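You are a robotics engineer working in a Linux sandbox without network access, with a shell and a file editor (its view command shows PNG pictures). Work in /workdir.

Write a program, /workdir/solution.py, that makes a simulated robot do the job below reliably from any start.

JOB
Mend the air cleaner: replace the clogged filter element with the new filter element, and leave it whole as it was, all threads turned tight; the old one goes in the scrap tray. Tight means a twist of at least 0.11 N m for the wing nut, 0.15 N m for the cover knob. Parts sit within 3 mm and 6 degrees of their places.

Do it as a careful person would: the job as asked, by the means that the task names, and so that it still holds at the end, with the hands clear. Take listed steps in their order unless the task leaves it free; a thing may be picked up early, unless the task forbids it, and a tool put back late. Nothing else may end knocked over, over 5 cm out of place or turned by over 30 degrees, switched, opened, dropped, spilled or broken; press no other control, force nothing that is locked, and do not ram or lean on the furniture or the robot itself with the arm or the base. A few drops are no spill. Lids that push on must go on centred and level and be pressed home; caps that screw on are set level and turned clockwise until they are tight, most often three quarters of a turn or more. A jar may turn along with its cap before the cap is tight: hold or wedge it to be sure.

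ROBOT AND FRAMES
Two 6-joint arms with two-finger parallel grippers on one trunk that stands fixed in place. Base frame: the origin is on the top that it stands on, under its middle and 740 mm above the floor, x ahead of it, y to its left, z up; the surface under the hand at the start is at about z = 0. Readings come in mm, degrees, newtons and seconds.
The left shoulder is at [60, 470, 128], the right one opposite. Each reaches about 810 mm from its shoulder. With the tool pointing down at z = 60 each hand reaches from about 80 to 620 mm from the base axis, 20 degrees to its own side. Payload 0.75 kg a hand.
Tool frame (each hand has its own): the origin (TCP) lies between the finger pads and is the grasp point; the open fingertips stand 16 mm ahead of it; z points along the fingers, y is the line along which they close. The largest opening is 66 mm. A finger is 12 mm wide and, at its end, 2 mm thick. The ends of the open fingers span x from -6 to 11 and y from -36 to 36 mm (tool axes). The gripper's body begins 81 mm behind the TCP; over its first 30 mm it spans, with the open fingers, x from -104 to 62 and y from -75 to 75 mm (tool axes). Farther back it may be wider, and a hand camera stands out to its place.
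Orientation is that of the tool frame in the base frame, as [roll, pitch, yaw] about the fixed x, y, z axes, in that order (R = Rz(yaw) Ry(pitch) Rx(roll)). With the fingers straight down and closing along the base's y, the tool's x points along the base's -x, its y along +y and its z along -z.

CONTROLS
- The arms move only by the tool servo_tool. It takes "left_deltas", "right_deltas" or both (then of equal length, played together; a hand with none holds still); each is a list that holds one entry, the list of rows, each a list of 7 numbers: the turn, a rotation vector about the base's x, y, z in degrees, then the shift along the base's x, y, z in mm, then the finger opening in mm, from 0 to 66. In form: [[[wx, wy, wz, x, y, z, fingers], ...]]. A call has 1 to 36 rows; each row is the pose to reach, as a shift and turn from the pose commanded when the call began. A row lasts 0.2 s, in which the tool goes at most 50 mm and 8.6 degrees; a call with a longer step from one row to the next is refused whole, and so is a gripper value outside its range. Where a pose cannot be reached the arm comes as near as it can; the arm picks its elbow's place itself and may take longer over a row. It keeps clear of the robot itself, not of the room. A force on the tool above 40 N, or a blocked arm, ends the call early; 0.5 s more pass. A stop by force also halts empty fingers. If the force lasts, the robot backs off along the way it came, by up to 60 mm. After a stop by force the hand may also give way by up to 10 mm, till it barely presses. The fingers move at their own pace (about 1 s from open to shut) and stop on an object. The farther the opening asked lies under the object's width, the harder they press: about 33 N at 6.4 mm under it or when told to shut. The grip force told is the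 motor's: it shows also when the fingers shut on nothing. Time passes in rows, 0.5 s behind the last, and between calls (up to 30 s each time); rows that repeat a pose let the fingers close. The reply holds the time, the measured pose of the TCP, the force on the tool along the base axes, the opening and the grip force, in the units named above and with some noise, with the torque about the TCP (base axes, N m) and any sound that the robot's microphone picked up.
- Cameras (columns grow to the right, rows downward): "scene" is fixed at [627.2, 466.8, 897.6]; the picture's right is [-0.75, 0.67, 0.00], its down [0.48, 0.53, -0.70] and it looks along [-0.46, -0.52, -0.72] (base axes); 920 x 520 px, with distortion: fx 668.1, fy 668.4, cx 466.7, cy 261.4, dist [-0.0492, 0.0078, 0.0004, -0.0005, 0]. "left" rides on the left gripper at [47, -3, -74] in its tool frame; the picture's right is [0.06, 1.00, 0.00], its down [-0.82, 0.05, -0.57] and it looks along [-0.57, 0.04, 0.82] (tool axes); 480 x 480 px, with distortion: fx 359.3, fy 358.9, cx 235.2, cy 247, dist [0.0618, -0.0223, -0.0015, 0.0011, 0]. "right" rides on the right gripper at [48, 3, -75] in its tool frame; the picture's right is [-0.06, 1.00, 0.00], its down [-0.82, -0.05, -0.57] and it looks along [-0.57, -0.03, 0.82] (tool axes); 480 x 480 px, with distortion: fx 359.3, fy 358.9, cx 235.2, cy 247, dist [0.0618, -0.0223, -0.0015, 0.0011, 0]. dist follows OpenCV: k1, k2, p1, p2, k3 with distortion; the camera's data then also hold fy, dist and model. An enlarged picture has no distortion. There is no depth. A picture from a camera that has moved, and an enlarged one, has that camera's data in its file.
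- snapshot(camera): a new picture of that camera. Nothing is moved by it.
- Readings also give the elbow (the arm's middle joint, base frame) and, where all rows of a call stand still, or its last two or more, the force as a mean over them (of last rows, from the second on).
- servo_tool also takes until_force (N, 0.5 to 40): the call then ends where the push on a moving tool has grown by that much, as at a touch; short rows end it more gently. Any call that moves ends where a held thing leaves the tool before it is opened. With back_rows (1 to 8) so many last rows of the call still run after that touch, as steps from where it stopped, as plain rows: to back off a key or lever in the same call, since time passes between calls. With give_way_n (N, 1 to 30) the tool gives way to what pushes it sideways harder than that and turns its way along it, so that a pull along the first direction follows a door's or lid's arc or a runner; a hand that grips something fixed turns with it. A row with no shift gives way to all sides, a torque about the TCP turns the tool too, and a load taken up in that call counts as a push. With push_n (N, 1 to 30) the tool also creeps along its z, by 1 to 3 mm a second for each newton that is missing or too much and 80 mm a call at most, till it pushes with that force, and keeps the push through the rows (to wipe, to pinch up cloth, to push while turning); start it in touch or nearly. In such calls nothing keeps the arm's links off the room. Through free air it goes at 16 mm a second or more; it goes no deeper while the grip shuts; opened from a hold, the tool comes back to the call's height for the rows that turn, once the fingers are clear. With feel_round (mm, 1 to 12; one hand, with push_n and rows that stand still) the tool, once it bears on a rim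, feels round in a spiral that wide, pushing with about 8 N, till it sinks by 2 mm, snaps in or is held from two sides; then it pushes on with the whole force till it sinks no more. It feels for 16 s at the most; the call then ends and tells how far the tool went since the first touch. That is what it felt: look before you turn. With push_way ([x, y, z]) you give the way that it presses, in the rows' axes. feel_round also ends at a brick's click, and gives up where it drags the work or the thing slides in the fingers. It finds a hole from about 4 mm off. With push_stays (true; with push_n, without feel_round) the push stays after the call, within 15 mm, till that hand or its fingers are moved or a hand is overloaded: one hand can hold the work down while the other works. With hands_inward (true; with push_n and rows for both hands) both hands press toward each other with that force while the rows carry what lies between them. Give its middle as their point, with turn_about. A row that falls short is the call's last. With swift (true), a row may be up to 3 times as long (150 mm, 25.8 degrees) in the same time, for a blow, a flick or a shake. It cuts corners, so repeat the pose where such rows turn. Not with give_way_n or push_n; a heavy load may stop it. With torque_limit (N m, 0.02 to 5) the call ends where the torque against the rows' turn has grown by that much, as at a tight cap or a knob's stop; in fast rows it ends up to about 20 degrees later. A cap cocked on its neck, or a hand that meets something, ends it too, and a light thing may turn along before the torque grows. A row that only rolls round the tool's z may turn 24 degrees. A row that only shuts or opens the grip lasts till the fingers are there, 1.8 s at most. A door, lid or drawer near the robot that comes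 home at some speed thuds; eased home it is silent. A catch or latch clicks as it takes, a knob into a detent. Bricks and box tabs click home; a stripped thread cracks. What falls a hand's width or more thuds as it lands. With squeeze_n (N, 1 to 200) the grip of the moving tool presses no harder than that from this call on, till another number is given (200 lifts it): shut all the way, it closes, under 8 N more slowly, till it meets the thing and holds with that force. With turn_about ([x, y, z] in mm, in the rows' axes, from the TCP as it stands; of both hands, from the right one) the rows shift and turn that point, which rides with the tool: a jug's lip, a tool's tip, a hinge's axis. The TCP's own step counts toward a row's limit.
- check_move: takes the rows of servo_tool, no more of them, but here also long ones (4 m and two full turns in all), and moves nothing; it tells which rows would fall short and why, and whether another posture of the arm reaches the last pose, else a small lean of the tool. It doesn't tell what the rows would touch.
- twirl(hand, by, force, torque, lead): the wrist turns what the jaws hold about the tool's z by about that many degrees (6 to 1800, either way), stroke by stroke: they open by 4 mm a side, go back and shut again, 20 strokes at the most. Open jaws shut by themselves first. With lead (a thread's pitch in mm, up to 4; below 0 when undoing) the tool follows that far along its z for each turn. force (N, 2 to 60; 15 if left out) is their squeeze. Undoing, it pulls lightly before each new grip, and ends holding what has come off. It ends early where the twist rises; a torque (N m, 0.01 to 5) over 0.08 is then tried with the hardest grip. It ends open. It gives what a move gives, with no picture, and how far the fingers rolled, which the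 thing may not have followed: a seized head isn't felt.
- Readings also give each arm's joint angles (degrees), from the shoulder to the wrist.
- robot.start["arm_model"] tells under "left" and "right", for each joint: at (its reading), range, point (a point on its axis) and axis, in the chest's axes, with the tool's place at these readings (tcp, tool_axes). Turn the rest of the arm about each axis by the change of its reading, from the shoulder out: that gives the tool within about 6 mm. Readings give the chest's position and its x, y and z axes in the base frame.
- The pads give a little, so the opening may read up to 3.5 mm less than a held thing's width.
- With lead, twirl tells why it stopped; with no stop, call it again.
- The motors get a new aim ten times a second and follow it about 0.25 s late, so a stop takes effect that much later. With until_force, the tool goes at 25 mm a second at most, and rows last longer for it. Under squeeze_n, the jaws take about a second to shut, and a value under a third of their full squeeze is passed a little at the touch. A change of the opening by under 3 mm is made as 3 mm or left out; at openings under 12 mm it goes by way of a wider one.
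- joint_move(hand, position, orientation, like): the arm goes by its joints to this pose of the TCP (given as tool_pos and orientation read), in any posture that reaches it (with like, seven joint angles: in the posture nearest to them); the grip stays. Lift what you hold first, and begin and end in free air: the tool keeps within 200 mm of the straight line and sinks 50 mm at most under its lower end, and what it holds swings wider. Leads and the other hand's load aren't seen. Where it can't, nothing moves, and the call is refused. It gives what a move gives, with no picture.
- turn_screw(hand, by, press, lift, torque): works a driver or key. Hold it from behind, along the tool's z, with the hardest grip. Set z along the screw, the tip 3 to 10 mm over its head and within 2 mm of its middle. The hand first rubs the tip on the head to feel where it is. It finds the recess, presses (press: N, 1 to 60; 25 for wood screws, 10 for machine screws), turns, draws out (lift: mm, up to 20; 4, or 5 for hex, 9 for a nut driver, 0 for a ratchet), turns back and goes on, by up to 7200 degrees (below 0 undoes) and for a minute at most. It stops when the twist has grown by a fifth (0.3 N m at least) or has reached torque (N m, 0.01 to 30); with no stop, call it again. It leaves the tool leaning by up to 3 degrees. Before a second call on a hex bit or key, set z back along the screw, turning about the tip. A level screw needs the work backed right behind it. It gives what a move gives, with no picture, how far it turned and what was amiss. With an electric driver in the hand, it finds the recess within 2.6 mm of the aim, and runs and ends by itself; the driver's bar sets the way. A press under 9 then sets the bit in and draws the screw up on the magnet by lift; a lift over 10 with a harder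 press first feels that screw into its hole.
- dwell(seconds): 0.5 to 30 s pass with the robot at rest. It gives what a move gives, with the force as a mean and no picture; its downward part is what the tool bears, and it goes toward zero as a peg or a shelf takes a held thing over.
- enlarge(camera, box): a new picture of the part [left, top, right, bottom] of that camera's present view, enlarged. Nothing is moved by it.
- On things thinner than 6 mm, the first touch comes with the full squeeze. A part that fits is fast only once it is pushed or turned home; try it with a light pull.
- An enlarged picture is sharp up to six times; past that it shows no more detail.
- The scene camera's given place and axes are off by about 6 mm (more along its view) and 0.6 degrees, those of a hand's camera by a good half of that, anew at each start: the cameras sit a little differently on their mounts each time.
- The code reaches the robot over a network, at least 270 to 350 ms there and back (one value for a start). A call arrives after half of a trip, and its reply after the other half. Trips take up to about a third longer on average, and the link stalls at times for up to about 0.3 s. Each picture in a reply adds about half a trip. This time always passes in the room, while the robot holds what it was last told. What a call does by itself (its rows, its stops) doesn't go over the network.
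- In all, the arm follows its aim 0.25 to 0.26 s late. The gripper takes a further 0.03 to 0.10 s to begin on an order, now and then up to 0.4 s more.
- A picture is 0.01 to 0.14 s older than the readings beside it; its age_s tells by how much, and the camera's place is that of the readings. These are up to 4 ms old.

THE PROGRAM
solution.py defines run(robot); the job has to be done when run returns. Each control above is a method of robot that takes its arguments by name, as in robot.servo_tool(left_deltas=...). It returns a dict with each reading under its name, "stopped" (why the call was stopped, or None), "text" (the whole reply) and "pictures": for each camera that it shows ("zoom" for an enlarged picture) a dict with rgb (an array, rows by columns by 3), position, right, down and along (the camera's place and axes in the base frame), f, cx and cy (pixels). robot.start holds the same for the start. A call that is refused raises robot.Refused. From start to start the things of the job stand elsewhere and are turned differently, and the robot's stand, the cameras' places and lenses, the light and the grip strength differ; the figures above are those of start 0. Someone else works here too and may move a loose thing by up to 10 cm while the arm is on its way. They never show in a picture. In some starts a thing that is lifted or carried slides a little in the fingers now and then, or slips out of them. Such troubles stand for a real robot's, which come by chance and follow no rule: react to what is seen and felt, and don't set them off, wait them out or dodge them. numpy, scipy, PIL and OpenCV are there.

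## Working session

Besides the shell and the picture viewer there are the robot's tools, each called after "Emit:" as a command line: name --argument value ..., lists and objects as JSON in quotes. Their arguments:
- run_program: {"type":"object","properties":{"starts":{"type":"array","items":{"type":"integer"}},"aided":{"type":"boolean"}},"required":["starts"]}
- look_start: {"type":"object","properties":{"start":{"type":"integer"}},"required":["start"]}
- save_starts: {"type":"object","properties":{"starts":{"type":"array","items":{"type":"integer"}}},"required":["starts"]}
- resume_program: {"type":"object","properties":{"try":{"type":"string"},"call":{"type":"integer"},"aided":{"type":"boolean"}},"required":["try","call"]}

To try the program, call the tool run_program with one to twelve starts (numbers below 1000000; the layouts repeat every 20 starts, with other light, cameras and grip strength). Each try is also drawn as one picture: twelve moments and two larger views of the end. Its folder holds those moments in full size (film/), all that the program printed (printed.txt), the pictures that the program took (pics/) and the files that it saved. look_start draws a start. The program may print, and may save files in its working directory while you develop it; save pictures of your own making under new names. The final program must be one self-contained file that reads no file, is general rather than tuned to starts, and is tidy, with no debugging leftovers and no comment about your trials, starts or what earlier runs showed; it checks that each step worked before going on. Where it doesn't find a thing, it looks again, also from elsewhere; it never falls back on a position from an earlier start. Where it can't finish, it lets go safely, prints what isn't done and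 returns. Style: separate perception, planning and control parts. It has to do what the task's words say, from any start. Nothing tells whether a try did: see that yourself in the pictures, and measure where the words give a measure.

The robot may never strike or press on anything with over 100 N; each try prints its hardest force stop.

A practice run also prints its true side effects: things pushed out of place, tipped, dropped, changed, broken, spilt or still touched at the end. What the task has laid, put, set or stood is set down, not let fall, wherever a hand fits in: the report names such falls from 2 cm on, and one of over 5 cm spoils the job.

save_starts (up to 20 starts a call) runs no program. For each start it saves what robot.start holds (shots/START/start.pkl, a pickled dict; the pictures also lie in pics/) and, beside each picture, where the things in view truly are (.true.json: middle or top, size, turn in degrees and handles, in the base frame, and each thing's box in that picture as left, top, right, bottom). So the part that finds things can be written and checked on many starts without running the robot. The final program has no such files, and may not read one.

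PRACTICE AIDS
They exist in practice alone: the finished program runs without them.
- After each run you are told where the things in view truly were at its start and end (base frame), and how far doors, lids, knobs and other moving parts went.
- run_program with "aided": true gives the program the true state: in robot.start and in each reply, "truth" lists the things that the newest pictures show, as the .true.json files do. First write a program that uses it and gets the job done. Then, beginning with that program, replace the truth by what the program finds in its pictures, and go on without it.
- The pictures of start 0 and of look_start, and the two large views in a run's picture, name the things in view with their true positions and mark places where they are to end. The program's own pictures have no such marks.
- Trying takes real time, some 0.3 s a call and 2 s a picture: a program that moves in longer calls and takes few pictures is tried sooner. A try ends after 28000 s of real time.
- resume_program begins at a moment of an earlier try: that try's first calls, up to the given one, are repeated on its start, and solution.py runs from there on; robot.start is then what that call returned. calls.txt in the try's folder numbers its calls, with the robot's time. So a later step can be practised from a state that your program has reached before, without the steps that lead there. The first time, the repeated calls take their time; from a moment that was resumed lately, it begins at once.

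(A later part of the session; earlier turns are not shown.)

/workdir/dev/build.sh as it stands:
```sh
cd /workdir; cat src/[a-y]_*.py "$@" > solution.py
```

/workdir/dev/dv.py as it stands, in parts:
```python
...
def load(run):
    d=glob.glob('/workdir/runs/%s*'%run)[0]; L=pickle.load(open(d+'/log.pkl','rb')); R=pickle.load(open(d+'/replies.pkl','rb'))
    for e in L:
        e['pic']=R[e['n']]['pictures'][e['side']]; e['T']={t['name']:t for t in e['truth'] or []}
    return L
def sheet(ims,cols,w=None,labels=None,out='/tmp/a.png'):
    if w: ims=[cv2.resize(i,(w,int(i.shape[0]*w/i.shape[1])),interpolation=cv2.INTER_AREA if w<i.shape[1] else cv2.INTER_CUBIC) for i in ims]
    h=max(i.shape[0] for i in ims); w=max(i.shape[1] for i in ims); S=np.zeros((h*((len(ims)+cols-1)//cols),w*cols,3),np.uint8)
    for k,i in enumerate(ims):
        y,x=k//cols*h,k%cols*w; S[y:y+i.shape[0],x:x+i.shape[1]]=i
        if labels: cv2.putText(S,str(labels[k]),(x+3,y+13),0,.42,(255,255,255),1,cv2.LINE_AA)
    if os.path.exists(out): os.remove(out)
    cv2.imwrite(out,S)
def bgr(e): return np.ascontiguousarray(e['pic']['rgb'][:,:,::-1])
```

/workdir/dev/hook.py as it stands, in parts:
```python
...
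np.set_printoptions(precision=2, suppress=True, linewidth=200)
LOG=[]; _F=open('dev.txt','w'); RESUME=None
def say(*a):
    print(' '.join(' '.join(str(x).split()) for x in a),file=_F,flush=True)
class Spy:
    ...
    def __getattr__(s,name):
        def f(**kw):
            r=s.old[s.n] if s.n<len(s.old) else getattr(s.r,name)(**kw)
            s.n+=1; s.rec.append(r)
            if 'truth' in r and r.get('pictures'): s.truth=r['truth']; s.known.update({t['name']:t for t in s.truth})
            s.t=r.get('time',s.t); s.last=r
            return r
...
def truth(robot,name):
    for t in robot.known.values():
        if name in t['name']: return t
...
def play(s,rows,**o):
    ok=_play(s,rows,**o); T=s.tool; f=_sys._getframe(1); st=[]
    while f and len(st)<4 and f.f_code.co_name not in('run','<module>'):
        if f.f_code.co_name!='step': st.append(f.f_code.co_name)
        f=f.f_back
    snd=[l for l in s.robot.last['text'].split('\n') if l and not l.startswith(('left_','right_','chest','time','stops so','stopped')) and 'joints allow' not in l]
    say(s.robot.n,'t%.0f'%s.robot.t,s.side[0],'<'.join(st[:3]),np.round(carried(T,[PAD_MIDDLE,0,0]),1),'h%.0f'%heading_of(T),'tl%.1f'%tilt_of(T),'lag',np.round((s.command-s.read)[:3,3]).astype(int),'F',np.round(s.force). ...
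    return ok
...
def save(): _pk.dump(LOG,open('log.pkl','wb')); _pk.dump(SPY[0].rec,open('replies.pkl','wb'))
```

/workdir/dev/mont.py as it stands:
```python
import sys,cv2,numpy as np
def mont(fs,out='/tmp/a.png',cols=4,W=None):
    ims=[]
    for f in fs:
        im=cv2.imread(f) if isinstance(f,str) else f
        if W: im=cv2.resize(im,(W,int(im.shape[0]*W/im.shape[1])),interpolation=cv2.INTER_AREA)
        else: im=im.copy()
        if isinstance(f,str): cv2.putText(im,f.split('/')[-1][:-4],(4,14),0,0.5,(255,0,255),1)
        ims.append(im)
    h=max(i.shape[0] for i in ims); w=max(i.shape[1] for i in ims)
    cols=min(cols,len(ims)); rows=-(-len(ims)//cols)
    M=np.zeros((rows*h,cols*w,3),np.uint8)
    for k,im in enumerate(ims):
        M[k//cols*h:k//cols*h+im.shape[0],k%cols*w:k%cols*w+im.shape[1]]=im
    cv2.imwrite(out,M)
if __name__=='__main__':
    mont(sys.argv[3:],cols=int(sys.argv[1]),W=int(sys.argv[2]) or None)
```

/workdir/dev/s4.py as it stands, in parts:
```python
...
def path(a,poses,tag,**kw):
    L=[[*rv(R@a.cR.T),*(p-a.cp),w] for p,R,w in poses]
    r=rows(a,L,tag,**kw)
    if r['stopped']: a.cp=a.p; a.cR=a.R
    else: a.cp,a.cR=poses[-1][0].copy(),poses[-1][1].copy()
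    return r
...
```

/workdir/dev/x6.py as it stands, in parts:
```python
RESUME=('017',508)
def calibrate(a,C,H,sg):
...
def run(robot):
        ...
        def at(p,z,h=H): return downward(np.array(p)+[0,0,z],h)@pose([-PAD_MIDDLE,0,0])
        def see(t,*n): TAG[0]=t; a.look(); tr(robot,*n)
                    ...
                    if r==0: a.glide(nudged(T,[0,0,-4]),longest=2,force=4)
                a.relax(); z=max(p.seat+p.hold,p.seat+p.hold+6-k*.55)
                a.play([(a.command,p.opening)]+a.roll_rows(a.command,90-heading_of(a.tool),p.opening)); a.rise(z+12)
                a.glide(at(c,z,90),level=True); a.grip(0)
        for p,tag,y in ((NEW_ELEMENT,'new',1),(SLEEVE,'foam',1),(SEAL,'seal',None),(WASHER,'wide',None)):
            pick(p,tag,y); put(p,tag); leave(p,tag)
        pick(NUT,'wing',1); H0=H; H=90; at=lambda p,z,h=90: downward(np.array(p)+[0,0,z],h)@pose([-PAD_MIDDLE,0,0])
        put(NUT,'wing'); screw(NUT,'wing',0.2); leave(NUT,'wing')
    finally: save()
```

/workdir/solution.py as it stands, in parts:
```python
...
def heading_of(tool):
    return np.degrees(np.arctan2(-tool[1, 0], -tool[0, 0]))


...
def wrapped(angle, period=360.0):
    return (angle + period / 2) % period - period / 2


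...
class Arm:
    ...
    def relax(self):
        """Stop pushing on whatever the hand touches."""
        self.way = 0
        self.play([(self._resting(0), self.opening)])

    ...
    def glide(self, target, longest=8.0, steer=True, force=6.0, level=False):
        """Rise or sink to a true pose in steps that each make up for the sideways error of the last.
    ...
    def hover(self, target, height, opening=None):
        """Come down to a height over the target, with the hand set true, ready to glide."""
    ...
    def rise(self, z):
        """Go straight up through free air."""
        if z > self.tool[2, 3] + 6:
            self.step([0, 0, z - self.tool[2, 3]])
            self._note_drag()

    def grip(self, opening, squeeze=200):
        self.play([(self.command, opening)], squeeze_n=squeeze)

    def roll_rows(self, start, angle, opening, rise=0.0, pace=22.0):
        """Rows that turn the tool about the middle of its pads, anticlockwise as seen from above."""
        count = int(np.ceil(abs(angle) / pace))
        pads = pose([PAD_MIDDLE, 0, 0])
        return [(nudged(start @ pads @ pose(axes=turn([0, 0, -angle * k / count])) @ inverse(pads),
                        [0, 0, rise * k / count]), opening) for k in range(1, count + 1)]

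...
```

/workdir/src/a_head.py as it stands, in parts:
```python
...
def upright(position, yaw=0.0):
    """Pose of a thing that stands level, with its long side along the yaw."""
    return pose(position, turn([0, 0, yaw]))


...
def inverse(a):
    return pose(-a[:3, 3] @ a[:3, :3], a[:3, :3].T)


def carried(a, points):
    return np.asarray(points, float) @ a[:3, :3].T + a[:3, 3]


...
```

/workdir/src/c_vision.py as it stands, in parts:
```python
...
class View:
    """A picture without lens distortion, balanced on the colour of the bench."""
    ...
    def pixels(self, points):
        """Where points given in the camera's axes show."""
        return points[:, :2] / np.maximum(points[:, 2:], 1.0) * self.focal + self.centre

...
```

```bash
cd /workdir; sed -n '/=====/,$p' runs/018_start4/dev.txt > /tmp/r.txt; grep -nE "^(pull|gate|seat|TRUE)|screw " /tmp/r.txt | grep -vE "<screw" | grep -v "w 50" | cut -c1-230
```

```text
16:TRUE new filter element [117.0, 229.0, 162.0] yaw 22.0 tilt 1 [138.0, 185.0]
21:TRUE new filter element [179.0, 19.0, 157.0] yaw 89.0 tilt 1 [133.0, 180.0]
31:gate 0.0 0.0
44:seat 23.543093305031206 19.543093305031206
45:TRUE new filter element [181.0, 19.0, 69.0] yaw 90.0 tilt 2 [44.0, 93.0]
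53:TRUE new filter element [180.0, 19.0, 49.0] yaw 90.0 tilt 0 [26.0, 72.0]
67:TRUE foam sleeve [68.0, 141.0, 156.0] yaw -91.0 tilt 1 [138.0, 174.0]
72:TRUE foam sleeve [179.0, 20.0, 150.0] yaw -91.0 tilt 0 [133.0, 168.0]
81:gate 0.0 0.0
90:seat 44.81887415321991 40.81887415321991
91:TRUE foam sleeve [180.0, 19.0, 89.0] yaw -90.0 tilt 0 [72.0, 106.0]
100:TRUE foam sleeve [177.0, 22.0, 78.0] yaw -90.0 tilt 16 [50.0, 106.0]
114:TRUE sealing washer [216.0, 166.0, 141.0] yaw -92.0 tilt 1 [137.0, 146.0]
119:TRUE sealing washer [180.0, 20.0, 137.0] yaw -91.0 tilt 1 [132.0, 141.0]
129:gate 0.0 0.0
138:seat 2.750878072106417 -1.249121927893583
139:TRUE sealing washer [181.0, 20.0, 76.0] yaw -90.0 tilt 0 [72.0, 80.0]
148:TRUE sealing washer [180.0, 21.0, 76.0] yaw -91.0 tilt 0 [72.0, 80.0]
162:TRUE wide washer [291.0, 197.0, 138.0] yaw -92.0 tilt 1 [135.0, 140.0]
167:TRUE wide washer [179.0, 19.0, 133.0] yaw -91.0 tilt 0 [131.0, 136.0]
176:gate 0.0 0.0
183:seat 4.0692692769225545 0.06926927692255447
184:TRUE wide washer [180.0, 19.0, 82.0] yaw -91.0 tilt 0 [80.0, 84.0]
193:TRUE wide washer [180.0, 21.0, 82.0] yaw -91.0 tilt 0 [80.0, 84.0]
207:TRUE wing nut [291.0, 124.0, 144.0] yaw -115.0 tilt 0 [135.0, 153.0]
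212:TRUE wing nut [181.0, 22.0, 140.0] yaw 89.0 tilt 1 [131.0, 149.0]
219:gate 0.0 5.2156549369084075
225:seat 9.86799014125576 5.86799014125576
226:TRUE wing nut [180.0, 20.0, 100.0] yaw 79.0 tilt 0 [91.0, 109.0]
227:729 t946 l screw [179.8 19.7 105.8] h-90 tl0.4 lag [10 -1 -9] F [-6 7 8] Tz 0.01 w 14.5  
228:TRUE wing nut [180.0, 20.0, 100.0] yaw -111.0 tilt 0 [91.0, 109.0]
230:pull 3.7836023106331425
237:738 t960 l screw [179.6 17.7 105.5] h-90 tl0.8 lag [ 2 -2 -2] F [0 1 1] Tz 0.05 w 14.5  
238:TRUE wing nut [180.0, 20.0, 99.0] yaw 68.0 tilt 0 [90.0, 108.0]
240:pull 3.4354981909610274
246:746 t973 l screw [179.7 15.1 106.4] h-90 tl0.4 lag [ 3 3 -2] F [ 1 -7 -1] Tz 0.0 w 14.3  
247:TRUE wing nut [180.0, 20.0, 99.0] yaw -112.0 tilt 0 [90.0, 108.0]
254:754 t987 l screw [179.7 18. 104.4] h-90 tl0.6 lag [ 4 -1 -2] F [-1 0 0] Tz 0.03 w 14.4  
255:TRUE wing nut [180.0, 20.0, 98.0] yaw 68.0 tilt 0 [89.0, 107.0]
262:762 t1000 l screw [179.8 16.8 103.3] h-90 tl0.5 lag [ 4 -1 -2] F [-2 4 1] Tz 0.0 w 14.4  
263:TRUE wing nut [180.0, 20.0, 97.0] yaw -112.0 tilt 0 [88.0, 106.0]
269:769 t1013 l screw [179.8 17.4 103.4] h-90 tl0.3 lag [2 0 0] F [-1 1 -1] Tz 0.03 w 14.5  
270:TRUE wing nut [180.0, 20.0, 97.0] yaw 68.0 tilt 0 [88.0, 106.0]
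276:776 t1025 l screw [179.6 15.3 104.1] h-90 tl0.5 lag [ 3 3 -1] F [ 1 -6 0] Tz 0.03 w 14.3  
277:TRUE wing nut [180.0, 20.0, 96.0] yaw -112.0 tilt 0 [87.0, 105.0]
284:784 t1039 l screw [179.7 17.9 102. ] h-90 tl0.7 lag [ 5 -2 -2] F [-2 2 2] Tz -0.03 w 14.5  
285:TRUE wing nut [180.0, 20.0, 95.0] yaw 68.0 tilt 0 [86.0, 104.0]
292:792 t1052 l screw [179.8 16.4 100.6] h-90 tl0.6 lag [ 6 -1 -1] F [-3 4 0] Tz -0.01 w 14.5  
293:TRUE wing nut [180.0, 20.0, 95.0] yaw -112.0 tilt 0 [86.0, 104.0]
299:799 t1064 l screw [179.7 17.1 101.7] h-90 tl0.3 lag [ 3 1 -1] F [ 0 2 -1] Tz -0.02 w 14.5  
300:TRUE wing nut [180.0, 20.0, 94.0] yaw 68.0 tilt 0 [85.0, 103.0]
307:807 t1078 l screw [179.7 15.7 100.6] h-90 tl0.5 lag [ 5 0 -2] F [-2 1 -1] Tz 0.06 w 14.5  
308:TRUE wing nut [180.0, 20.0, 94.0] yaw -112.0 tilt 0 [85.0, 103.0]
314:814 t1090 l screw [184.6 22.5 100.9] h19 tl0.7 lag [0 0 0] F [ 0 1 -1] Tz 0.03 w 14.3 stopped in row 5 (left hand): the held thing left the tool; the commanded pose is now the measured one 
315:TRUE wing nut [180.0, 20.0, 93.0] yaw -137.0 tilt 0 [84.0, 102.0]
324:TRUE wing nut [180.0, 20.0, 93.0] yaw -137.0 tilt 0 [84.0, 102.0]
```

```bash
cd /workdir; head -2 runs/018_start4/calls.txt; tail -1 runs/018_start4/calls.txt; cat > /tmp/t.py <<'E'
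import sys; sys.path.insert(0,'/workdir/dev')
from dv import *
L=load('018')
print([(i,e['tag']) for i,e in enumerate(L)][61:])
def crop(i,cx,cy,r): return bgr(L[i])[max(cy-r,0):cy+r,max(cx-r,0):cx+r]
tag=lambda t:[i for i,e in enumerate(L) if e['tag']==t]
S=[(22,240,160,80),(23,240,200,80),(33,240,120,80),(34,240,190,80),(tag('turn wing nut')[-1],240,200,80),(tag('left wing nut')[-1],240,140,80),(61,240,200,140),(tag('seated foam sleeve')[0],240,180,180),(tag('left foam sleeve')[0],240,140,140),(tag('held new filter element')[0],240,180,180),(tag('over2 new filter element')[0],240,140,140),(52,240,180,180)]
sheet([crop(*s) for s in S],4,360,[str(s[0])+L[s[0]]['tag'] for s in S])
E
python3 /tmp/t.py
```

```text
1 2.6 s servo_tool
2 4.9 s servo_tool
824 1100.2 s snapshot
[(61, 'bare'), (62, 'over2 new filter element'), (63, 'held new filter element'), (64, 'gate new filter element'), (65, 'seated new filter element'), (66, 'left new filter element'), (67, 'over2 foam sleeve'), (68, 'held foam sleeve'), (69, 'gate foam sleeve'), (70, 'seated foam sleeve'), (71, 'left foam sleeve'), (72, 'over2 sealing washer'), (73, 'held sealing washer'), (74, 'gate sealing washer'), (75, 'seated sealing washer'), (76, 'left sealing washer'), (77, 'over2 wide washer'), (78, 'held wide washer'), (79, 'gate wide washer'), (80, 'seated wide washer'), (81, 'left wide washer'), (82, 'over2 wing nut'), (83, 'held wing nut'), (84, 'gate wing nut'), (85, 'seated wing nut'), (86, 'turn wing nut'), (87, 'turn wing nut'), (88, 'turn wing nut'), (89, 'turn wing nut'), (90, 'turn wing nut'), (91, 'turn wing nut'), (92, 'turn wing nut'), (93, 'turn wing nut'), (94, 'turn wing nut'), (95, 'turn wing nut'), (96, 'turn wing nut'), (97, 'turn wing nut'), (98, 'left wing nut')]
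```

View /tmp/a.png

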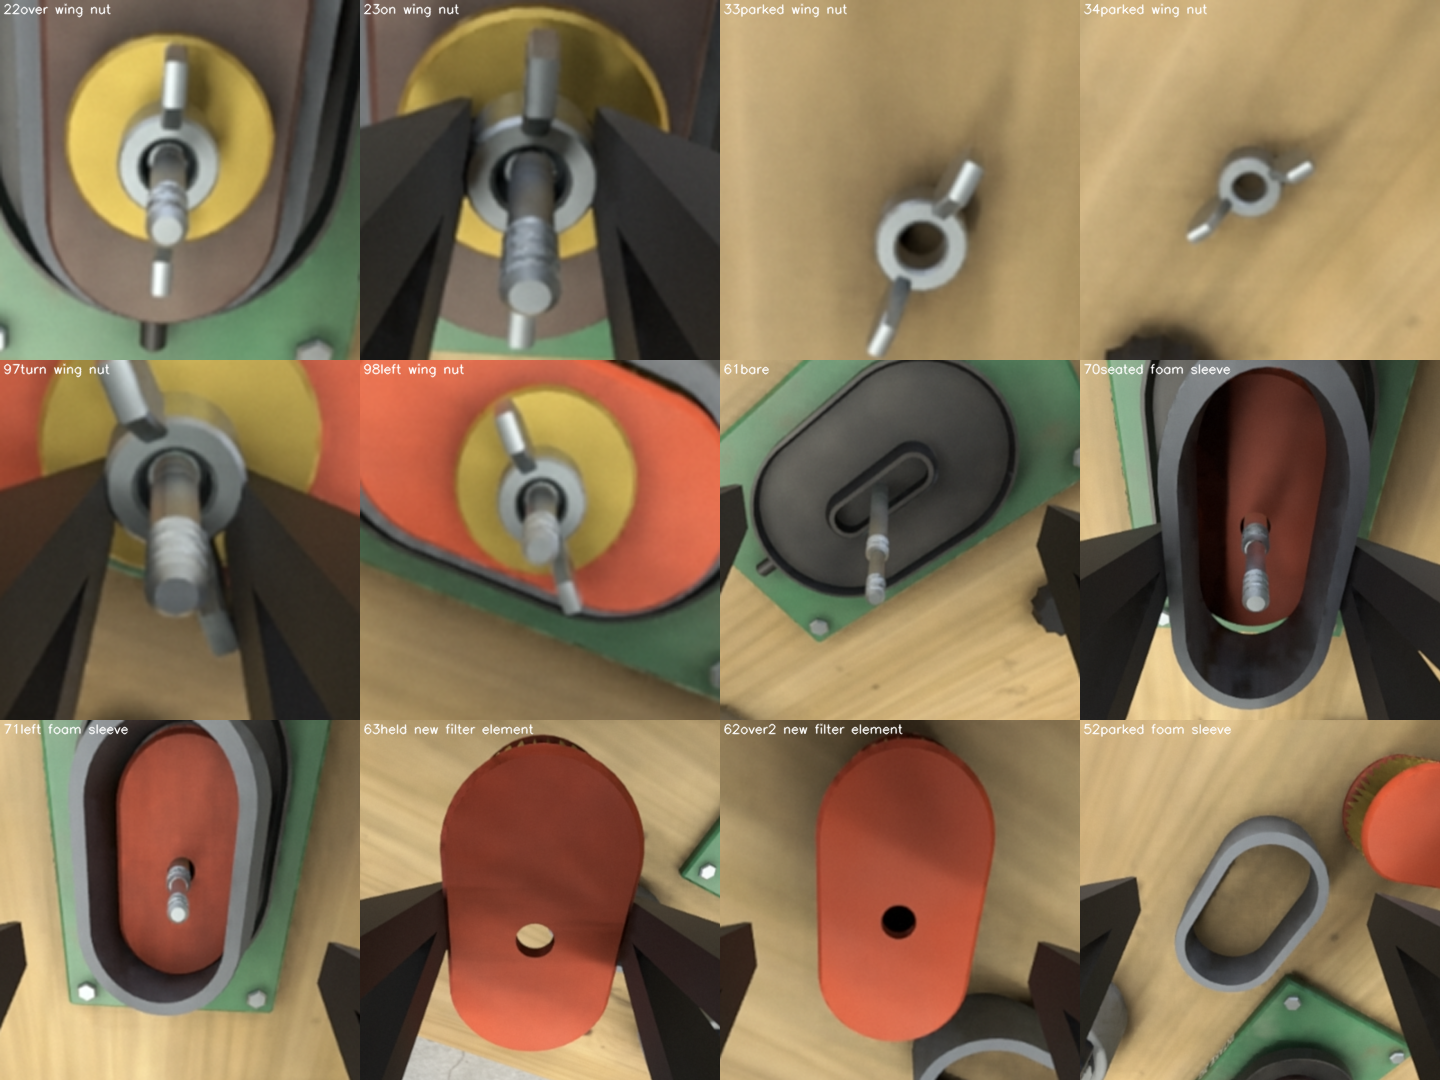

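```bash
cd /workdir; python3 - <<'E'
s=open('dev/hook.py').read()
s=s.replace("            r=s.old[s.n]","            if RESUME and len(RESUME)>2 and s.n==len(s.old) and not CUT: CUT.append(1); say('===== cut'); raise Cut()\n            r=s.old[s.n]").replace("SPY=[]","SPY=[]; CUT=[]\nclass Cut(BaseException): pass")
open('dev/hook.py','w').write(s)
s=open('dev/x6.py').read().replace("('017',508)","('018',813,1)")
s=s.replace("    finally: save()","""    except Cut:
        for k in range(9): a.play(a.roll_rows(a.command,-5,0))
        see('x','wing'); a.relax(); a.grip(52); a.rise(135); y=truth(robot,'wing')['yaw']; h=30+wrapped(y+90-30,180)
        a.hover(at(c,84+26,h),15); a.glide(at(c,84+26,h)); a.grip(0); see('tips','wing')
        for k in range(22):
            a.play(a.roll_rows(a.command,-4,0))
            if k%3==2: see('tips','wing')
        a.relax(); a.grip(52); a.rise(150); see('x','wing')
    finally: save()""")
open('dev/x7.py','w').write(s)
E
sh dev/build.sh dev/hook.py dev/x7.py; python3 -m py_compile solution.py
```

```text
(no output)
```

Emit:
resume_program --try "018_start4" --call 813 --aided true

```text
start 4: the program ran to its end; ended at 1148 s after 54 calls; force stops 0; side effects: none; picture: runs/019_start4/film.png
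truly, at the start (base frame, mm): new filter element middle [121.0, 232.0, 23.0], turned 24.0 degrees; air cleaner cover middle [180.0, 20.0, 68.0], turned -90.0 degrees; cover knob middle [180.0, 20.0, 121.0], turned -90.0 degrees; scrap top [300.0, -250.0, 4.0], turned -90.0 degrees; scrap tray middle [300.0, -250.0, 15.0], turned -90.0 degrees; leaflet middle [571.0, -17.0, 133.0], turned -96.0 degrees
truly, at the end (base frame, mm): new filter element middle [181.0, 20.0, 49.0], turned 90.0 degrees; foam sleeve middle [181.0, 20.0, 43.0], turned -90.0 degrees; wide washer middle [181.0, 20.0, 82.0], turned -141.0 degrees; air cleaner cover middle [301.0, 321.0, 42.0], turned -90.0 degrees; wing nut middle [180.0, 20.0, 93.0], turned 158.0 degrees; cover knob middle [302.0, 59.0, 11.0], turned 111.0 degrees; clogged filter element middle [219.0, 280.0, 23.0], turned -90.0 degrees; scrap top [300.0, -250.0, 4.0], turned -90.0 degrees; scrap tray middle [300.0, -250.0, 15.0], turned -90.0 degrees; leaflet middle [571.0, -17.0, 133.0], turned -96.0 degrees
```

```bash
cd /workdir; sed -n '/===== cut/,$p' runs/019_start4/dev.txt | cut -c1-200; cat runs/019_start4/printed.txt | head
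```

```text
===== cut
814 t1092 l  [178.5 23.7 98.3] h85 tl1.1 lag [ 2 -4 3] F [ 1 -1 0] Tz 0.03 w 32.9  
815 t1094 l  [178.8 24. 98.6] h80 tl1.1 lag [ 2 -4 3] F [ 1 -5 0] Tz 0.02 w 32.9  
816 t1095 l  [179. 24.2 98.6] h75 tl1.1 lag [ 2 -4 3] F [-1 -2 1] Tz 0.03 w 32.9  
817 t1096 l  [179.2 24.1 98.8] h70 tl1.1 lag [ 2 -4 3] F [-1 2 0] Tz 0.04 w 32.9  
818 t1097 l  [179.5 24.1 98.9] h65 tl1.1 lag [ 1 -4 2] F [-1 1 1] Tz 0.05 w 32.9  
819 t1098 l  [179.9 24. 98.9] h60 tl0.9 lag [ 1 -4 2] F [ 1 -4 0] Tz 0.0 w 32.9  
820 t1099 l  [180.8 24.6 99.3] h55 tl1.0 lag [ 0 -5 2] F [-2 7 0] Tz -0.03 w 32.9  
821 t1100 l  [181.7 24. 100.2] h50 tl0.8 lag [0 0 0] F [ 1 -2 0] Tz 0.06 w 14.4 stopped in row 1 (left hand): the held thing left the tool; the commanded pose is now the measured one 
822 t1101 l  [182.1 23.8 100.2] h45 tl0.6 lag [0 0 0] F [-1 1 0] Tz 0.06 w 14.3  
TRUE wing nut [180.0, 20.0, 94.0] yaw -114.0 tilt 0 [85.0, 103.0]
824 t1103 l relax [182.1 23.7 100.2] h45 tl0.6 lag [ 1 -2 3] F [ 0 -1 2] Tz 0.03 w 14.3  
825 t1104 l grip [182.4 22.2 100.3] h45 tl0.3 lag [ 1 -1 3] F [ 0 -2 0] Tz 0.03 w 52.3  
826 t1106 l rise [183.7 16.7 136.4] h45 tl1.1 lag [ 0 1 11] F [ 0 -1 -5] Tz 0.01 w 52.3  
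827 t1109 l travel<hover [180.2 19.5 136.2] h-24 tl1.1 lag [ 0 -1 -3] F [-3 8 -1] Tz 0.02 w 52.3  
828 t1110 l hover [180.6 17.6 132. ] h-24 tl0.9 lag [ 0 1 -6] F [ 0 -2 5] Tz 0.0 w 52.3  
829 t1111 l hover [179.9 19.9 123.7] h-24 tl0.3 lag [ 0 2 -5] F [ 2 -3 5] Tz 0.0 w 52.3  
830 t1112 l glide [180.2 20.4 117.1] h-24 tl0.1 lag [ 0 1 -6] F [ 2 -2 4] Tz 0.01 w 52.3  
831 t1113 l glide [180.1 19.8 112.3] h-24 tl0.1 lag [ 0 2 -6] F [ 1 -2 4] Tz 0.03 w 52.3  
832 t1114 l glide [180.2 20. 110.2] h-24 tl0.1 lag [ 0 2 -6] F [ 0 -2 5] Tz 0.0 w 52.3  
833 t1115 l grip [179.9 20. 109.6] h-24 tl0.1 lag [ 0 2 -5] F [1 1 5] Tz 0.02 w 36.7  
TRUE wing nut [180.0, 20.0, 94.0] yaw -114.0 tilt 0 [85.0, 103.0]
835 t1117 l  [179.9 20. 109.6] h-28 tl0.1 lag [ 0 2 -5] F [-2 7 0] Tz -0.01 w 36.7  
836 t1118 l  [180. 19.9 109.6] h-32 tl0.1 lag [ 0 2 -5] F [-3 8 1] Tz 0.02 w 36.7  
837 t1119 l  [180. 19.7 109.7] h-36 tl0.2 lag [ 0 2 -5] F [-2 5 1] Tz 0.06 w 36.7  
TRUE wing nut [180.0, 20.0, 94.0] yaw -126.0 tilt 0 [85.0, 103.0]
839 t1121 l  [180. 19.7 109.6] h-40 tl0.2 lag [ 0 2 -5] F [-2 5 1] Tz 0.02 w 36.7  
840 t1122 l  [180.1 19.6 109.6] h-44 tl0.2 lag [ 0 2 -5] F [-2 2 1] Tz 0.03 w 36.7  
841 t1123 l  [180. 19.5 109.6] h-48 tl0.2 lag [ 0 2 -5] F [-2 6 0] Tz 0.06 w 36.7  
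TRUE wing nut [180.0, 20.0, 93.0] yaw -138.0 tilt 0 [84.0, 102.0]
843 t1124 l  [180.1 19.4 109.6] h-52 tl0.1 lag [ 0 2 -5] F [-2 7 0] Tz 0.07 w 36.7  
844 t1126 l  [180.1 19.2 109.4] h-56 tl0.1 lag [ 0 2 -5] F [-1 4 0] Tz 0.01 w 36.7  
845 t1127 l  [180. 19.2 109.3] h-60 tl0.2 lag [ 0 2 -5] F [-2 4 1] Tz 0.0 w 36.7  
TRUE wing nut [180.0, 20.0, 93.0] yaw -150.0 tilt 0 [84.0, 102.0]
847 t1128 l  [180.1 19.1 109.3] h-64 tl0.3 lag [ 0 2 -5] F [-2 7 0] Tz 0.04 w 36.7  
848 t1129 l  [179.9 19.3 109.4] h-68 tl0.2 lag [ 0 1 -5] F [-1 6 1] Tz 0.01 w 36.7  
849 t1130 l  [180. 19.2 109.4] h-71 tl0.4 lag [ 0 2 -5] F [-1 7 0] Tz 0.07 w 36.7  
TRUE wing nut [180.0, 20.0, 93.0] yaw -162.0 tilt 0 [84.0, 102.0]
851 t1132 l  [180. 19.1 109.4] h-76 tl0.6 lag [ 0 2 -5] F [-2 6 -1] Tz 0.03 w 36.7  
852 t1133 l  [179.9 18.9 109.3] h-80 tl0.6 lag [ 0 2 -5] F [-1 4 -1] Tz 0.0 w 36.7  
853 t1134 l  [179.8 18.5 109.2] h-84 tl0.7 lag [ 0 2 -5] F [-2 7 0] Tz 0.07 w 36.7  
TRUE wing nut [180.0, 20.0, 93.0] yaw -174.0 tilt 0 [84.0, 102.0]
855 t1136 l  [179.7 18.3 109.2] h-88 tl0.8 lag [ 0 2 -5] F [0 5 1] Tz 0.04 w 36.7  
856 t1137 l  [179.7 18.3 109.2] h-92 tl0.9 lag [ 0 2 -5] F [-1 4 1] Tz 0.05 w 36.7  
857 t1138 l  [179.7 18.3 109.4] h-96 tl0.9 lag [ 0 2 -5] F [0 4 1] Tz -0.04 w 36.7  
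TRUE wing nut [180.0, 20.0, 93.0] yaw 174.0 tilt 0 [84.0, 102.0]
859 t1140 l  [179.7 18.2 109.3] h-100 tl1.0 lag [ 0 2 -5] F [-1 4 0] Tz 0.03 w 36.7  
860 t1141 l  [179.6 18.2 109.3] h-104 tl1.2 lag [ 0 2 -5] F [-1 7 0] Tz 0.02 w 36.7  
861 t1142 l  [179.5 18.1 109.3] h-108 tl1.2 lag [ 0 2 -5] F [ 0 -2 4] Tz 0.04 w 36.7  
TRUE wing nut [180.0, 20.0, 93.0] yaw 162.0 tilt 0 [84.0, 102.0]
863 t1143 l  [179.4 18. 109.3] h-112 tl1.2 lag [ 0 2 -5] F [0 6 0] Tz 0.01 w 36.7  
864 t1144 l relax [179.6 17.9 109.4] h-112 tl2.1 lag [ 1 -2 3] F [-3 12 -6] Tz 0.01 w 36.7  
865 t1146 l grip [179.1 18. 109.5] h-112 tl2.1 lag [ 1 -2 3] F [-3 8 -3] Tz -0.05 w 51.7  
866 t1147 l rise [180.3 13.7 156.3] h-112 tl2.7 lag [0 0 6] F [-2 5 -4] Tz 0.0 w 51.7  
TRUE wing nut [180.0, 20.0, 93.0] yaw 158.0 tilt 0 [84.0, 102.0]
```

```bash
cd /workdir; python3 - <<'E'
s=open('dev/x7.py').read().replace("('018',813,1)","('019',867)")
s=s.replace("a.rise(150); see('x','wing')\n","""a.rise(150); see('x','wing')
        say('===== two')
        for j in range(2):
            y=truth(robot,'wing')['yaw']; h=30+wrapped(y+90-30,180)
            a.hover(at(c,84+26,h),15); a.glide(at(c,84+26,h)); a.grip(0); see('tips','wing')
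            for k in range(36):
                a.play(a.roll_rows(a.command,-5,0)); say('rlag',round(heading_of(a.read)-heading_of(a.command),1))
                if a.torque[2]>0.12 and k%2: see('tips','wing')
                if a.torque[2]>0.9: break
            a.relax(); a.grip(52); a.rise(150); see('x','wing')
""").replace("RESUME=('019',867)","RESUME=('019',867); CUTAT=813")
open('dev/x7.py','w').write(s)
s=open('dev/hook.py').read()
s=s.replace("if RESUME and len(RESUME)>2 and s.n==len(s.old) and not CUT","if s.n==CUTAT and not CUT").replace("RESUME=None","RESUME=None; CUTAT=-1")
open('dev/hook.py','w').write(s)
E
sh dev/build.sh dev/hook.py dev/x7.py; python3 -m py_compile solution.py; tail -1 runs/019_start4/calls.txt
```

```text
867 1147.7 s snapshot
```

Emit:
resume_program --try "019_start4" --call 867 --aided true

```text
start 4: the program ran to its end; ended at 1277 s after 112 calls; force stops 0; side effects: none; picture: runs/020_start4/film.png
truly, at the start (base frame, mm): new filter element middle [121.0, 232.0, 23.0], turned 24.0 degrees; air cleaner cover middle [180.0, 20.0, 68.0], turned -90.0 degrees; cover knob middle [180.0, 20.0, 121.0], turned -90.0 degrees; scrap top [300.0, -250.0, 4.0], turned -90.0 degrees; scrap tray middle [300.0, -250.0, 15.0], turned -90.0 degrees; leaflet middle [571.0, -17.0, 133.0], turned -96.0 degrees
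truly, at the end (base frame, mm): new filter element middle [181.0, 20.0, 49.0], turned 90.0 degrees; foam sleeve middle [181.0, 20.0, 43.0], turned -90.0 degrees; wide washer middle [180.0, 19.0, 82.0], turned -155.0 degrees; air cleaner cover middle [301.0, 321.0, 42.0], turned -90.0 degrees; wing nut middle [180.0, 20.0, 93.0], turned 34.0 degrees; cover knob middle [302.0, 59.0, 11.0], turned 111.0 degrees; clogged filter element middle [219.0, 280.0, 23.0], turned -90.0 degrees; scrap tray middle [300.0, -250.0, 15.0], turned -90.0 degrees; leaflet middle [571.0, -17.0, 133.0], turned -96.0 degrees
```

```bash
cd /workdir; sed -n '/===== two/,$p' runs/020_start4/dev.txt | sed -E 's/^[0-9]+ t[0-9]+ l +//; s/\[[^]]*\] h/h/; s/tl.*Tz//' | cut -c1-150 | tr '\n' '|' | sed 's/ *|rlag/ r/g' | fold -w 4000; cat runs/020_start4/printed.txt | head
```

```text
===== two|travel<hover h68  0.04 w 51.7  |hover h68  0.03 w 51.7  |hover h68  0.0 w 51.7  |glide h68  0.04 w 51.7  |glide h68  0.03 w 51.7  |glide h68  0.07 w 51.7  |glide h68  0.04 w 51.7  |glide h68  0.01 w 51.7  |glide h68  0.02 w 51.7  |glide h68  0.01 w 51.7  |grip h68  -0.01 w 36.6  |TRUE wing nut [180.0, 20.0, 93.0] yaw 163.0 tilt 0 [84.0, 102.0]|h63  0.03 w 36.6 r 0.1|h58  0.02 w 36.6 r 0.2|h53  -0.01 w 36.6 r 0.1|h48  0.05 w 36.6 r 0.1|h44  0.05 w 36.6 r 0.3|h38  0.04 w 36.6 r 0.2|h33  0.04 w 36.6 r 0.1|h28  0.05 w 36.6 r 0.1|h23  0.01 w 36.6 r -0.0|h18  0.03 w 36.6 r 0.1|h14  0.04 w 36.6 r 0.3|h9  0.04 w 36.6 r 0.4|h3  0.03 w 36.6 r 0.2|h-1  0.03 w 36.6 r 0.4|h-6  0.03 w 36.6 r 0.3|h-11  0.05 w 36.6 r 0.4|h-16  0.01 w 36.5 r 0.5|h-21  0.07 w 36.5 r 0.5|h-26  0.12 w 36.5 r 0.7|h-31  0.1 w 36.5 r 0.8|h-36  0.13 w 36.5 r 0.9|h-41  0.15 w 36.5 r 1.2|TRUE wing nut [180.0, 20.0, 93.0] yaw 55.0 tilt 0 [84.0, 102.0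]|h-46  0.14 w 36.5 r 0.9|h-51  0.16 w 36.5 r 1.2|TRUE wing nut [180.0, 20.0, 93.0] yaw 46.0 tilt 0 [84.0, 102.0]|h-56  0.18 w 36.5 r 1.4|h-61  0.19 w 36.4 r 1.4|TRUE wing nut [180.0, 20.0, 93.0] yaw 39.0 tilt 0 [84.0, 102.0]|h-66  0.11 w 36.0 r 0.7|h-72  -0.01 w 33.8 r -0.1|h-77  -0.07 w 5.0 stopped in row 1 (left hand): the held thing left the tool; the commanded pose is now the measured one r 0.0|h-82  0.05 w 5.1 r 0.9|h-86  0.06 w 5.1 r 1.0|h-91  0.07 w 5.1 r 1.0|h-97  0.03 w 5.2 r 0.9|h-101  0.09 w 5.3 r 1.2|h-106  0.17 w 5.3 r 1.7|h-111  0.12 w 5.3 r 1.7|relax h-111  0.04 w 5.4  |grip h-110  0.01 w 51.9  |rise h-110  -0.03 w 51.9  |TRUE wing nut [180.0, 20.0, 93.0] yaw 80.0 tilt 0 [84.0, 102.0]|travel<hover h-10  0.0 w 51.9  |hover h-10  0.0 w 51.9  |hover h-9  0.0 w 51.9  |glide h-9  -0.01 w 51.9  |glide h-9  0.03 w 51.9  |glide h-9  0.0 w 51.9  |glide h-9  -0.01 w 51.9  |grip h-9  0.0 w 36.7  |TRUE wing nut [180.0, 20.0, 93.0] yaw 80.0 tilt 0 [84.0, 102.0]|h-14  0.11 w 36.7 r 1.4|h-19  0.15 w 36.7 r 1.4|TRUE wing nut [180.0, 20.0, 93.0] yaw 73.0 tilt 0 [84.0, 102.0]|h-24  0.17 w 36.7 r 1.4|h-29  0.1 w 36.7 r 1.4|h-34  0.19 w 36.5 r 1.5|h-38  0.14 w 36.5 r 1.7|TRUE wing nut [180.0, 20.0, 93.0] yaw 57.0 tilt 0 [84.0, 102.0]|h-43  0.17 w 36.5 r 1.8|h-48  0.14 w 36.4 r 1.8|TRUE wing nut [180.0, 20.0, 93.0] yaw 49.0 tilt 0 [84.0, 102.0]|h-53  0.17 w 36.4 r 1.8|h-58  0.19 w 36.4 r 1.8|TRUE wing nut [180.0, 20.0, 93.0] yaw 39.0 tilt 0 [84.0, 102.0]|h-64  0.13 w 36.1 r 1.6|h-69  0.05 w 35.5 r 1.3|h-75  0.02 w 5.0 stopped in row 1 (left hand): the held thing left the tool; the commanded pose is now the measured one r 0.0|h-79  0.13 w 5.1 r 1.0|TRUE wing nut [180.0, 20.0, 93.0] yaw 99.0 tilt 0 [84.0, 102.0]|h-84  0.13 w 5.1 r 1.2|h-89  0.1 w 5.1 r 1.3|h-94  0.14 w 5.1 r 1.2|h-99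  0.09 w 5.1 r 1.0|h-104  0.05 w 5.0 r 0.6|h-109  0.07 w 5.1 r 0.8|h-114  0.09 w 5.1 r 1.0|h-119  0.12 w 5.1 r 1.3|h-124  0.13 w 5.1 r 1.4|h-129  0.13 w 5.1 r 1.2|TRUE wing nut [180.0, 20.0, 93.0] yaw 76.0 tilt 0 [84.0, 102.0]|h-134  0.07 w 5.1 r 0.7|h-139  0.06 w 5.1 r 0.9|h-144  0.02 w 5.0 r 0.9|h-149  0.09 w 5.0 r 0.8|h-154  0.06 w 5.1 r 0.8|h-159  0.09 w 5.0 r 1.1|h-164  0.09 w 5.1 r 1.0|h-169  0.1 w 5.1 r 1.1|h-174  0.1 w 5.1 r 1.4|h-178  0.16 w 5.1 r 1.7|TRUE wing nut [180.0, 20.0, 93.0] yaw 44.0 tilt 0 [84.0, 102.0]|h176  0.13 w 5.4 r 1.5|h172  0.18 w 5.5 r 2.1|TRUE wing nut [180.0, 20.0, 93.0] yaw 34.0 tilt 0 [84.0, 102.0]|relax h172  0.03 w 5.1  |grip h172  0.02 w 52.5  |rise h172  0.03 w 52.5  |TRUE wing nut [180.0, 20.0, 93.0] yaw 34.0 tilt 0 [84.0, 102.0]|
```

```bash
cd /workdir; awk '$1>=777 && $1<=814 && $2 ~ /^t/' runs/018_start4/dev.txt | cut -c1-110; awk '$1>=528 && $1<=553 && $2 ~ /^t/' runs/018_start4/dev.txt | cut -c1-110; sed -n 25,44p /tmp/r.txt >/dev/null; cat dev/t_fric.py | head -20
```

```text
778 t1027 l relax<screw [179.7 15.3 104.1] h-91 tl0.5 lag [ 0 -1 3] F [ 3 -12 -2] Tz -0.03 w 14.3  
779 t1031 l screw [177.7 19.5 99.7] h90 tl0.1 lag [ 0 -4 7] F [ 2 -12 -2] Tz 0.0 w 50.3  
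780 t1032 l rise<screw [177.4 20.5 117.1] h90 tl0.4 lag [ 2 -5 12] F [ 2 0 -5] Tz 0.05 w 50.3  
781 t1033 l glide<screw [177.5 22. 109.3] h89 tl0.5 lag [ 3 -3 -6] F [ 1 -2 4] Tz 0.02 w 50.3  
782 t1034 l glide<screw [179.2 22.1 102.8] h90 tl1.0 lag [ 4 -5 -2] F [-2 6 1] Tz 0.05 w 50.3  
783 t1036 l grip<screw [177.9 20.9 102.9] h89 tl0.7 lag [ 5 -3 -2] F [-1 -3 6] Tz 0.01 w 14.5  
784 t1039 l screw [179.7 17.9 102. ] h-90 tl0.7 lag [ 5 -2 -2] F [-2 2 2] Tz -0.03 w 14.5  
786 t1040 l relax<screw [179.7 17.9 102. ] h-91 tl0.7 lag [ 0 -1 3] F [ 2 -9 -2] Tz 0.02 w 14.4  
787 t1044 l screw [176.8 21.5 98. ] h90 tl1.0 lag [ 1 -3 7] F [ 2 -10 -1] Tz 0.03 w 50.4  
788 t1045 l rise<screw [175.3 22.1 116.5] h89 tl1.4 lag [ 3 -5 12] F [ 1 0 -6] Tz 0.02 w 50.4  
789 t1046 l glide<screw [175.9 22.3 106.6] h89 tl0.6 lag [ 4 -3 -4] F [ 1 -4 4] Tz 0.01 w 50.4  
790 t1047 l glide<screw [179.8 23. 101.6] h90 tl1.1 lag [ 4 -6 -1] F [-2 12 -1] Tz 0.02 w 50.4  
791 t1049 l grip<screw [177.8 22.5 101.6] h89 tl1.1 lag [ 6 -5 -1] F [-4 13 0] Tz -0.02 w 14.5  
792 t1052 l screw [179.8 16.4 100.6] h-90 tl0.6 lag [ 6 -1 -1] F [-3 4 0] Tz -0.01 w 14.5  
794 t1054 l relax<screw [179.7 16.3 100.6] h-91 tl0.5 lag [ 0 -1 3] F [ 2 -10 -1] Tz -0.02 w 14.4  
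795 t1057 l screw [177.8 20.1 95.3] h90 tl1.0 lag [ 1 -3 8] F [ 4 -15 -1] Tz 0.03 w 50.4  
796 t1058 l rise<screw [177.6 19.9 115.2] h89 tl1.2 lag [ 1 -4 13] F [ 1 -1 -7] Tz 0.04 w 50.4  
797 t1060 l glide<screw [178. 21.1 103. ] h89 tl0.5 lag [ 2 -2 -1] F [ 1 -6 3] Tz 0.0 w 50.4  
798 t1061 l grip<screw [177.9 22.3 102.1] h90 tl0.9 lag [ 3 -3 0] F [-1 3 3] Tz -0.01 w 14.4  
799 t1064 l screw [179.7 17.1 101.7] h-90 tl0.3 lag [ 3 1 -1] F [ 0 2 -1] Tz -0.02 w 14.5  
801 t1066 l relax<screw [179.7 17.1 101.8] h-91 tl0.3 lag [ 0 -1 3] F [ 1 -8 0] Tz -0.01 w 14.5  
802 t1070 l screw [177.6 20.6 97.5] h90 tl0.4 lag [ 1 -3 7] F [ 4 -13 -1] Tz 0.04 w 50.5  
803 t1071 l rise<screw [177.4 22.1 114.9] h89 tl0.7 lag [ 1 -6 13] F [ 1 -1 -6] Tz 0.01 w 50.5  
804 t1072 l glide<screw [177.7 22.4 106.8] h89 tl0.4 lag [ 3 -3 -5] F [ 1 -1 4] Tz 0.01 w 50.5  
805 t1073 l glide<screw [179.6 23.4 101.3] h90 tl1.1 lag [ 3 -6 -2] F [-2 8 0] Tz 0.1 w 50.5  
806 t1075 l grip<screw [177.8 22.9 101.2] h89 tl1.1 lag [ 5 -6 -2] F [-3 9 1] Tz -0.04 w 14.5  
807 t1078 l screw [179.7 15.7 100.6] h-90 tl0.5 lag [ 5 0 -2] F [-2 1 -1] Tz 0.06 w 14.5  
809 t1080 l relax<screw [179.7 15.6 100.6] h-91 tl0.6 lag [ 0 -1 3] F [ 0 1 -5] Tz -0.02 w 14.4  
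810 t1083 l screw [177.7 19. 95.3] h90 tl0.9 lag [ 1 -3 8] F [ 4 -10 0] Tz 0.04 w 50.4  
811 t1084 l rise<screw [177.9 19.2 114.9] h89 tl1.2 lag [ 1 -5 12] F [ 1 -1 -6] Tz 0.02 w 50.4  
812 t1085 l glide<screw [178. 23.1 98.7] h89 tl1.0 lag [ 2 -4 3] F [ 2 -9 2] Tz 0.0 w 50.4  
813 t1087 l grip<screw [178.2 23.3 98.6] h89 tl1.0 lag [ 2 -4 3] F [ 1 -2 0] Tz 0.01 w 33.8  
814 t1090 l screw [184.6 22.5 100.9] h19 tl0.7 lag [0 0 0] F [ 0 1 -1] Tz 0.03 w 14.3 stopped in row 5 (left h
528 t712 l hover<put [179.5 21.1 179.8] h-90 tl0.1 lag [ 3 -3 -4] F [ 0 -1 4] Tz 0.03 w 44.6  
530 t714 l glide<put [180.8 18.6 174.9] h-90 tl0.0 lag [ 3 -2 -3] F [0 1 3] Tz 0.04 w 44.6  
531 t715 l glide<put [180.7 19.8 168.7] h-90 tl0.2 lag [ 2 -2 -1] F [ 2 -5 4] Tz 0.04 w 44.6  
532 t716 l glide<put [180.4 19.9 167.2] h-90 tl0.2 lag [ 2 -2 -1] F [ 1 -5 4] Tz 0.01 w 44.6  
533 t717 l glide<put [180.5 20. 165.8] h-90 tl0.1 lag [ 1 -2 -2] F [ 0 -4 5] Tz 0.03 w 44.6  
534 t718 l glide<put [180.4 19.8 163.4] h-90 tl0.2 lag [ 1 -2 -1] F [ 1 -4 4] Tz 0.02 w 44.6  
535 t719 l glide<put [180.1 20.7 159.9] h-90 tl0.3 lag [ 1 -2 0] F [ 2 -7 3] Tz 0.04 w 44.6  
536 t720 l glide<put [179.8 20.6 159.8] h-90 tl0.4 lag [ 1 -3 -1] F [0 2 1] Tz 0.01 w 44.6  
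537 t721 l glide<put [179.8 20.3 159.7] h-90 tl0.3 lag [ 1 -3 -1] F [ 1 -1 2] Tz -0.01 w 44.6  
538 t722 l glide<put [179.8 20.3 159.5] h-90 tl0.3 lag [ 1 -4 -2] F [1 0 2] Tz 0.0 w 44.6  
539 t723 l glide<put [179.9 19.3 155.3] h-90 tl0.2 lag [ 2 -3 -4] F [ 1 -3 3] Tz 0.04 w 44.6  
540 t724 l glide<put [179.9 20.1 149.4] h-90 tl0.1 lag [ 2 -3 -4] F [ 0 -2 4] Tz 0.01 w 44.6  
541 t726 l glide<put [179.9 20.4 143.6] h-90 tl0.2 lag [ 2 -3 -4] F [ 1 -4 4] Tz 0.05 w 44.6  
542 t727 l glide<put [179.8 19.6 138.2] h-90 tl0.3 lag [ 2 -3 -5] F [-1 -1 4] Tz 0.02 w 44.6  
543 t728 l glide<put [179.4 20.4 132.7] h-90 tl0.2 lag [ 2 -3 -5] F [ 0 -2 4] Tz -0.03 w 44.6  
544 t729 l glide<put [179.9 19.2 126.8] h-90 tl0.2 lag [ 2 -2 -5] F [ 1 -2 4] Tz 0.07 w 44.6  
545 t730 l glide<put [179.9 20.3 121. ] h-90 tl0.1 lag [ 3 -3 -5] F [ 1 -2 4] Tz 0.03 w 44.6  
546 t731 l glide<put [179.7 20. 114.7] h-90 tl0.2 lag [ 3 -3 -5] F [ 1 -1 3] Tz 0.02 w 44.6  
547 t732 l glide<put [180.3 19.9 108.8] h-89 tl0.1 lag [ 3 -2 -5] F [ 0 -2 4] Tz 0.01 w 44.6  
548 t733 l glide<put [180.5 20.2 102. ] h-89 tl0.2 lag [ 2 -2 -4] F [ 1 -2 4] Tz 0.06 w 44.6  
549 t734 l glide<put [180.5 19.7 96.6] h-89 tl0.2 lag [ 1 -2 -5] F [-1 -2 3] Tz -0.01 w 44.6  
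550 t735 l glide<put [180.5 20. 93.5] h-89 tl0.3 lag [ 1 -2 -8] F [ 0 -2 12] Tz 0.05 w 44.9  
552 t737 l relax<leave [180. 21.7 89.6] h-90 tl0.2 lag [ 1 -3 4] F [ 1 -8 -1] Tz 0.02 w 44.6  
553 t738 l grip<leave [179.1 22.4 89.2] h-90 tl0.3 lag [ 1 -3 5] F [ 1 -5 -2] Tz 0.07 w 61.6  
from dv import *
for n in (0,4,11,12):
    L=pickle.load(open(f'runs/013_start{n}/log.pkl','rb')); S=L[0]['r']; G=[l for l in L if l['kind']=='go'][2:]; side=G[0]['side']; ch=Chain(S,side)
    r0=toolpose(S,side); E=inverse(downward(r0[:3,3],0))@r0
    print('start',n,side,'E',turn_vector(E[:3,:3]))
    for name,EE in (('down',np.eye(4)),('read',E)):
        err=np.array([ch.solve(g['read'],g['q1'])-ch.solve(g['target']@EE,g['q1']) for g in G]); way=np.array([g['way'] for g in G])
        o=[]
        for j in range(6):
            A=np.c_[np.ones(len(G)),way[:,j]]; x=np.linalg.lstsq(A,err[:,j],rcond=None)[0]; o.append([*x,np.std(err[:,j]-A@x)])
        print(name,'bias',np.array(o)[:,0],'way',np.array(o)[:,1],'sd',np.array(o)[:,2])
    if n==4:
        for g,e in zip(G,err): print(g['hold'],(g['q1']-g['q0'])[:5],e[:5],g['way'][:5].astype(int),(g['q']-ch.solve(g['read'],g['q1']))[:5])
```

```bash
cd /workdir; cat >> dev/dv.py <<'E'
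def ortho(e,P,z,rx,ry,S=6,plane=None):
    """picture rectified on the level z of pose P, with 10 mm grid ticks"""
    v=View(e['pic'],e['gains']); xs=np.arange(-rx,rx,1/S); ys=np.arange(ry,-ry,-1/S); X,Y=np.meshgrid(xs,ys)
    pts=np.c_[X.ravel(),Y.ravel(),np.full(X.size,z)] if plane is None else np.c_[X.ravel(),np.zeros(X.size),Y.ravel()+z]
    px=v.pixels(carried(inverse(e['camera'])@P,pts)).reshape(*X.shape,2).astype(np.float32)
    im=np.clip(cv2.remap(v.rgb,px,None,cv2.INTER_CUBIC),0,255).astype(np.uint8)[:,:,::-1].copy()
    for x in range(-int(rx)//5*5,int(rx)+1,5):
        for y in range(-int(ry)//5*5,int(ry)+1,5): cv2.circle(im,(int((x+rx)*S),int((ry-y)*S)),2 if x%10==0 and y%10==0 else 1,(255,0,255) if x and y else (0,255,255),-1)
    return im
E
cat > /tmp/t.py <<'E'
import sys; sys.path.insert(0,'/workdir/dev')
from dv import *
L=load('018'); C=upright([180,20,0],90)
ims=[ortho(L[52],upright([70,145,0],90),34,55,35),ortho(L[53],C,72,55,35),ortho(L[47],C,60,70,45,4.7),ortho(L[60],C,29,70,45,4.7),ortho(L[61],upright([180,20,0],90-40+90),85,55,35,plane=1),ortho(L[52],upright([121,232,0],24),46,55,35)]
sheet(ims,2)
E
python3 /tmp/t.py
```

```text
(no output)
```

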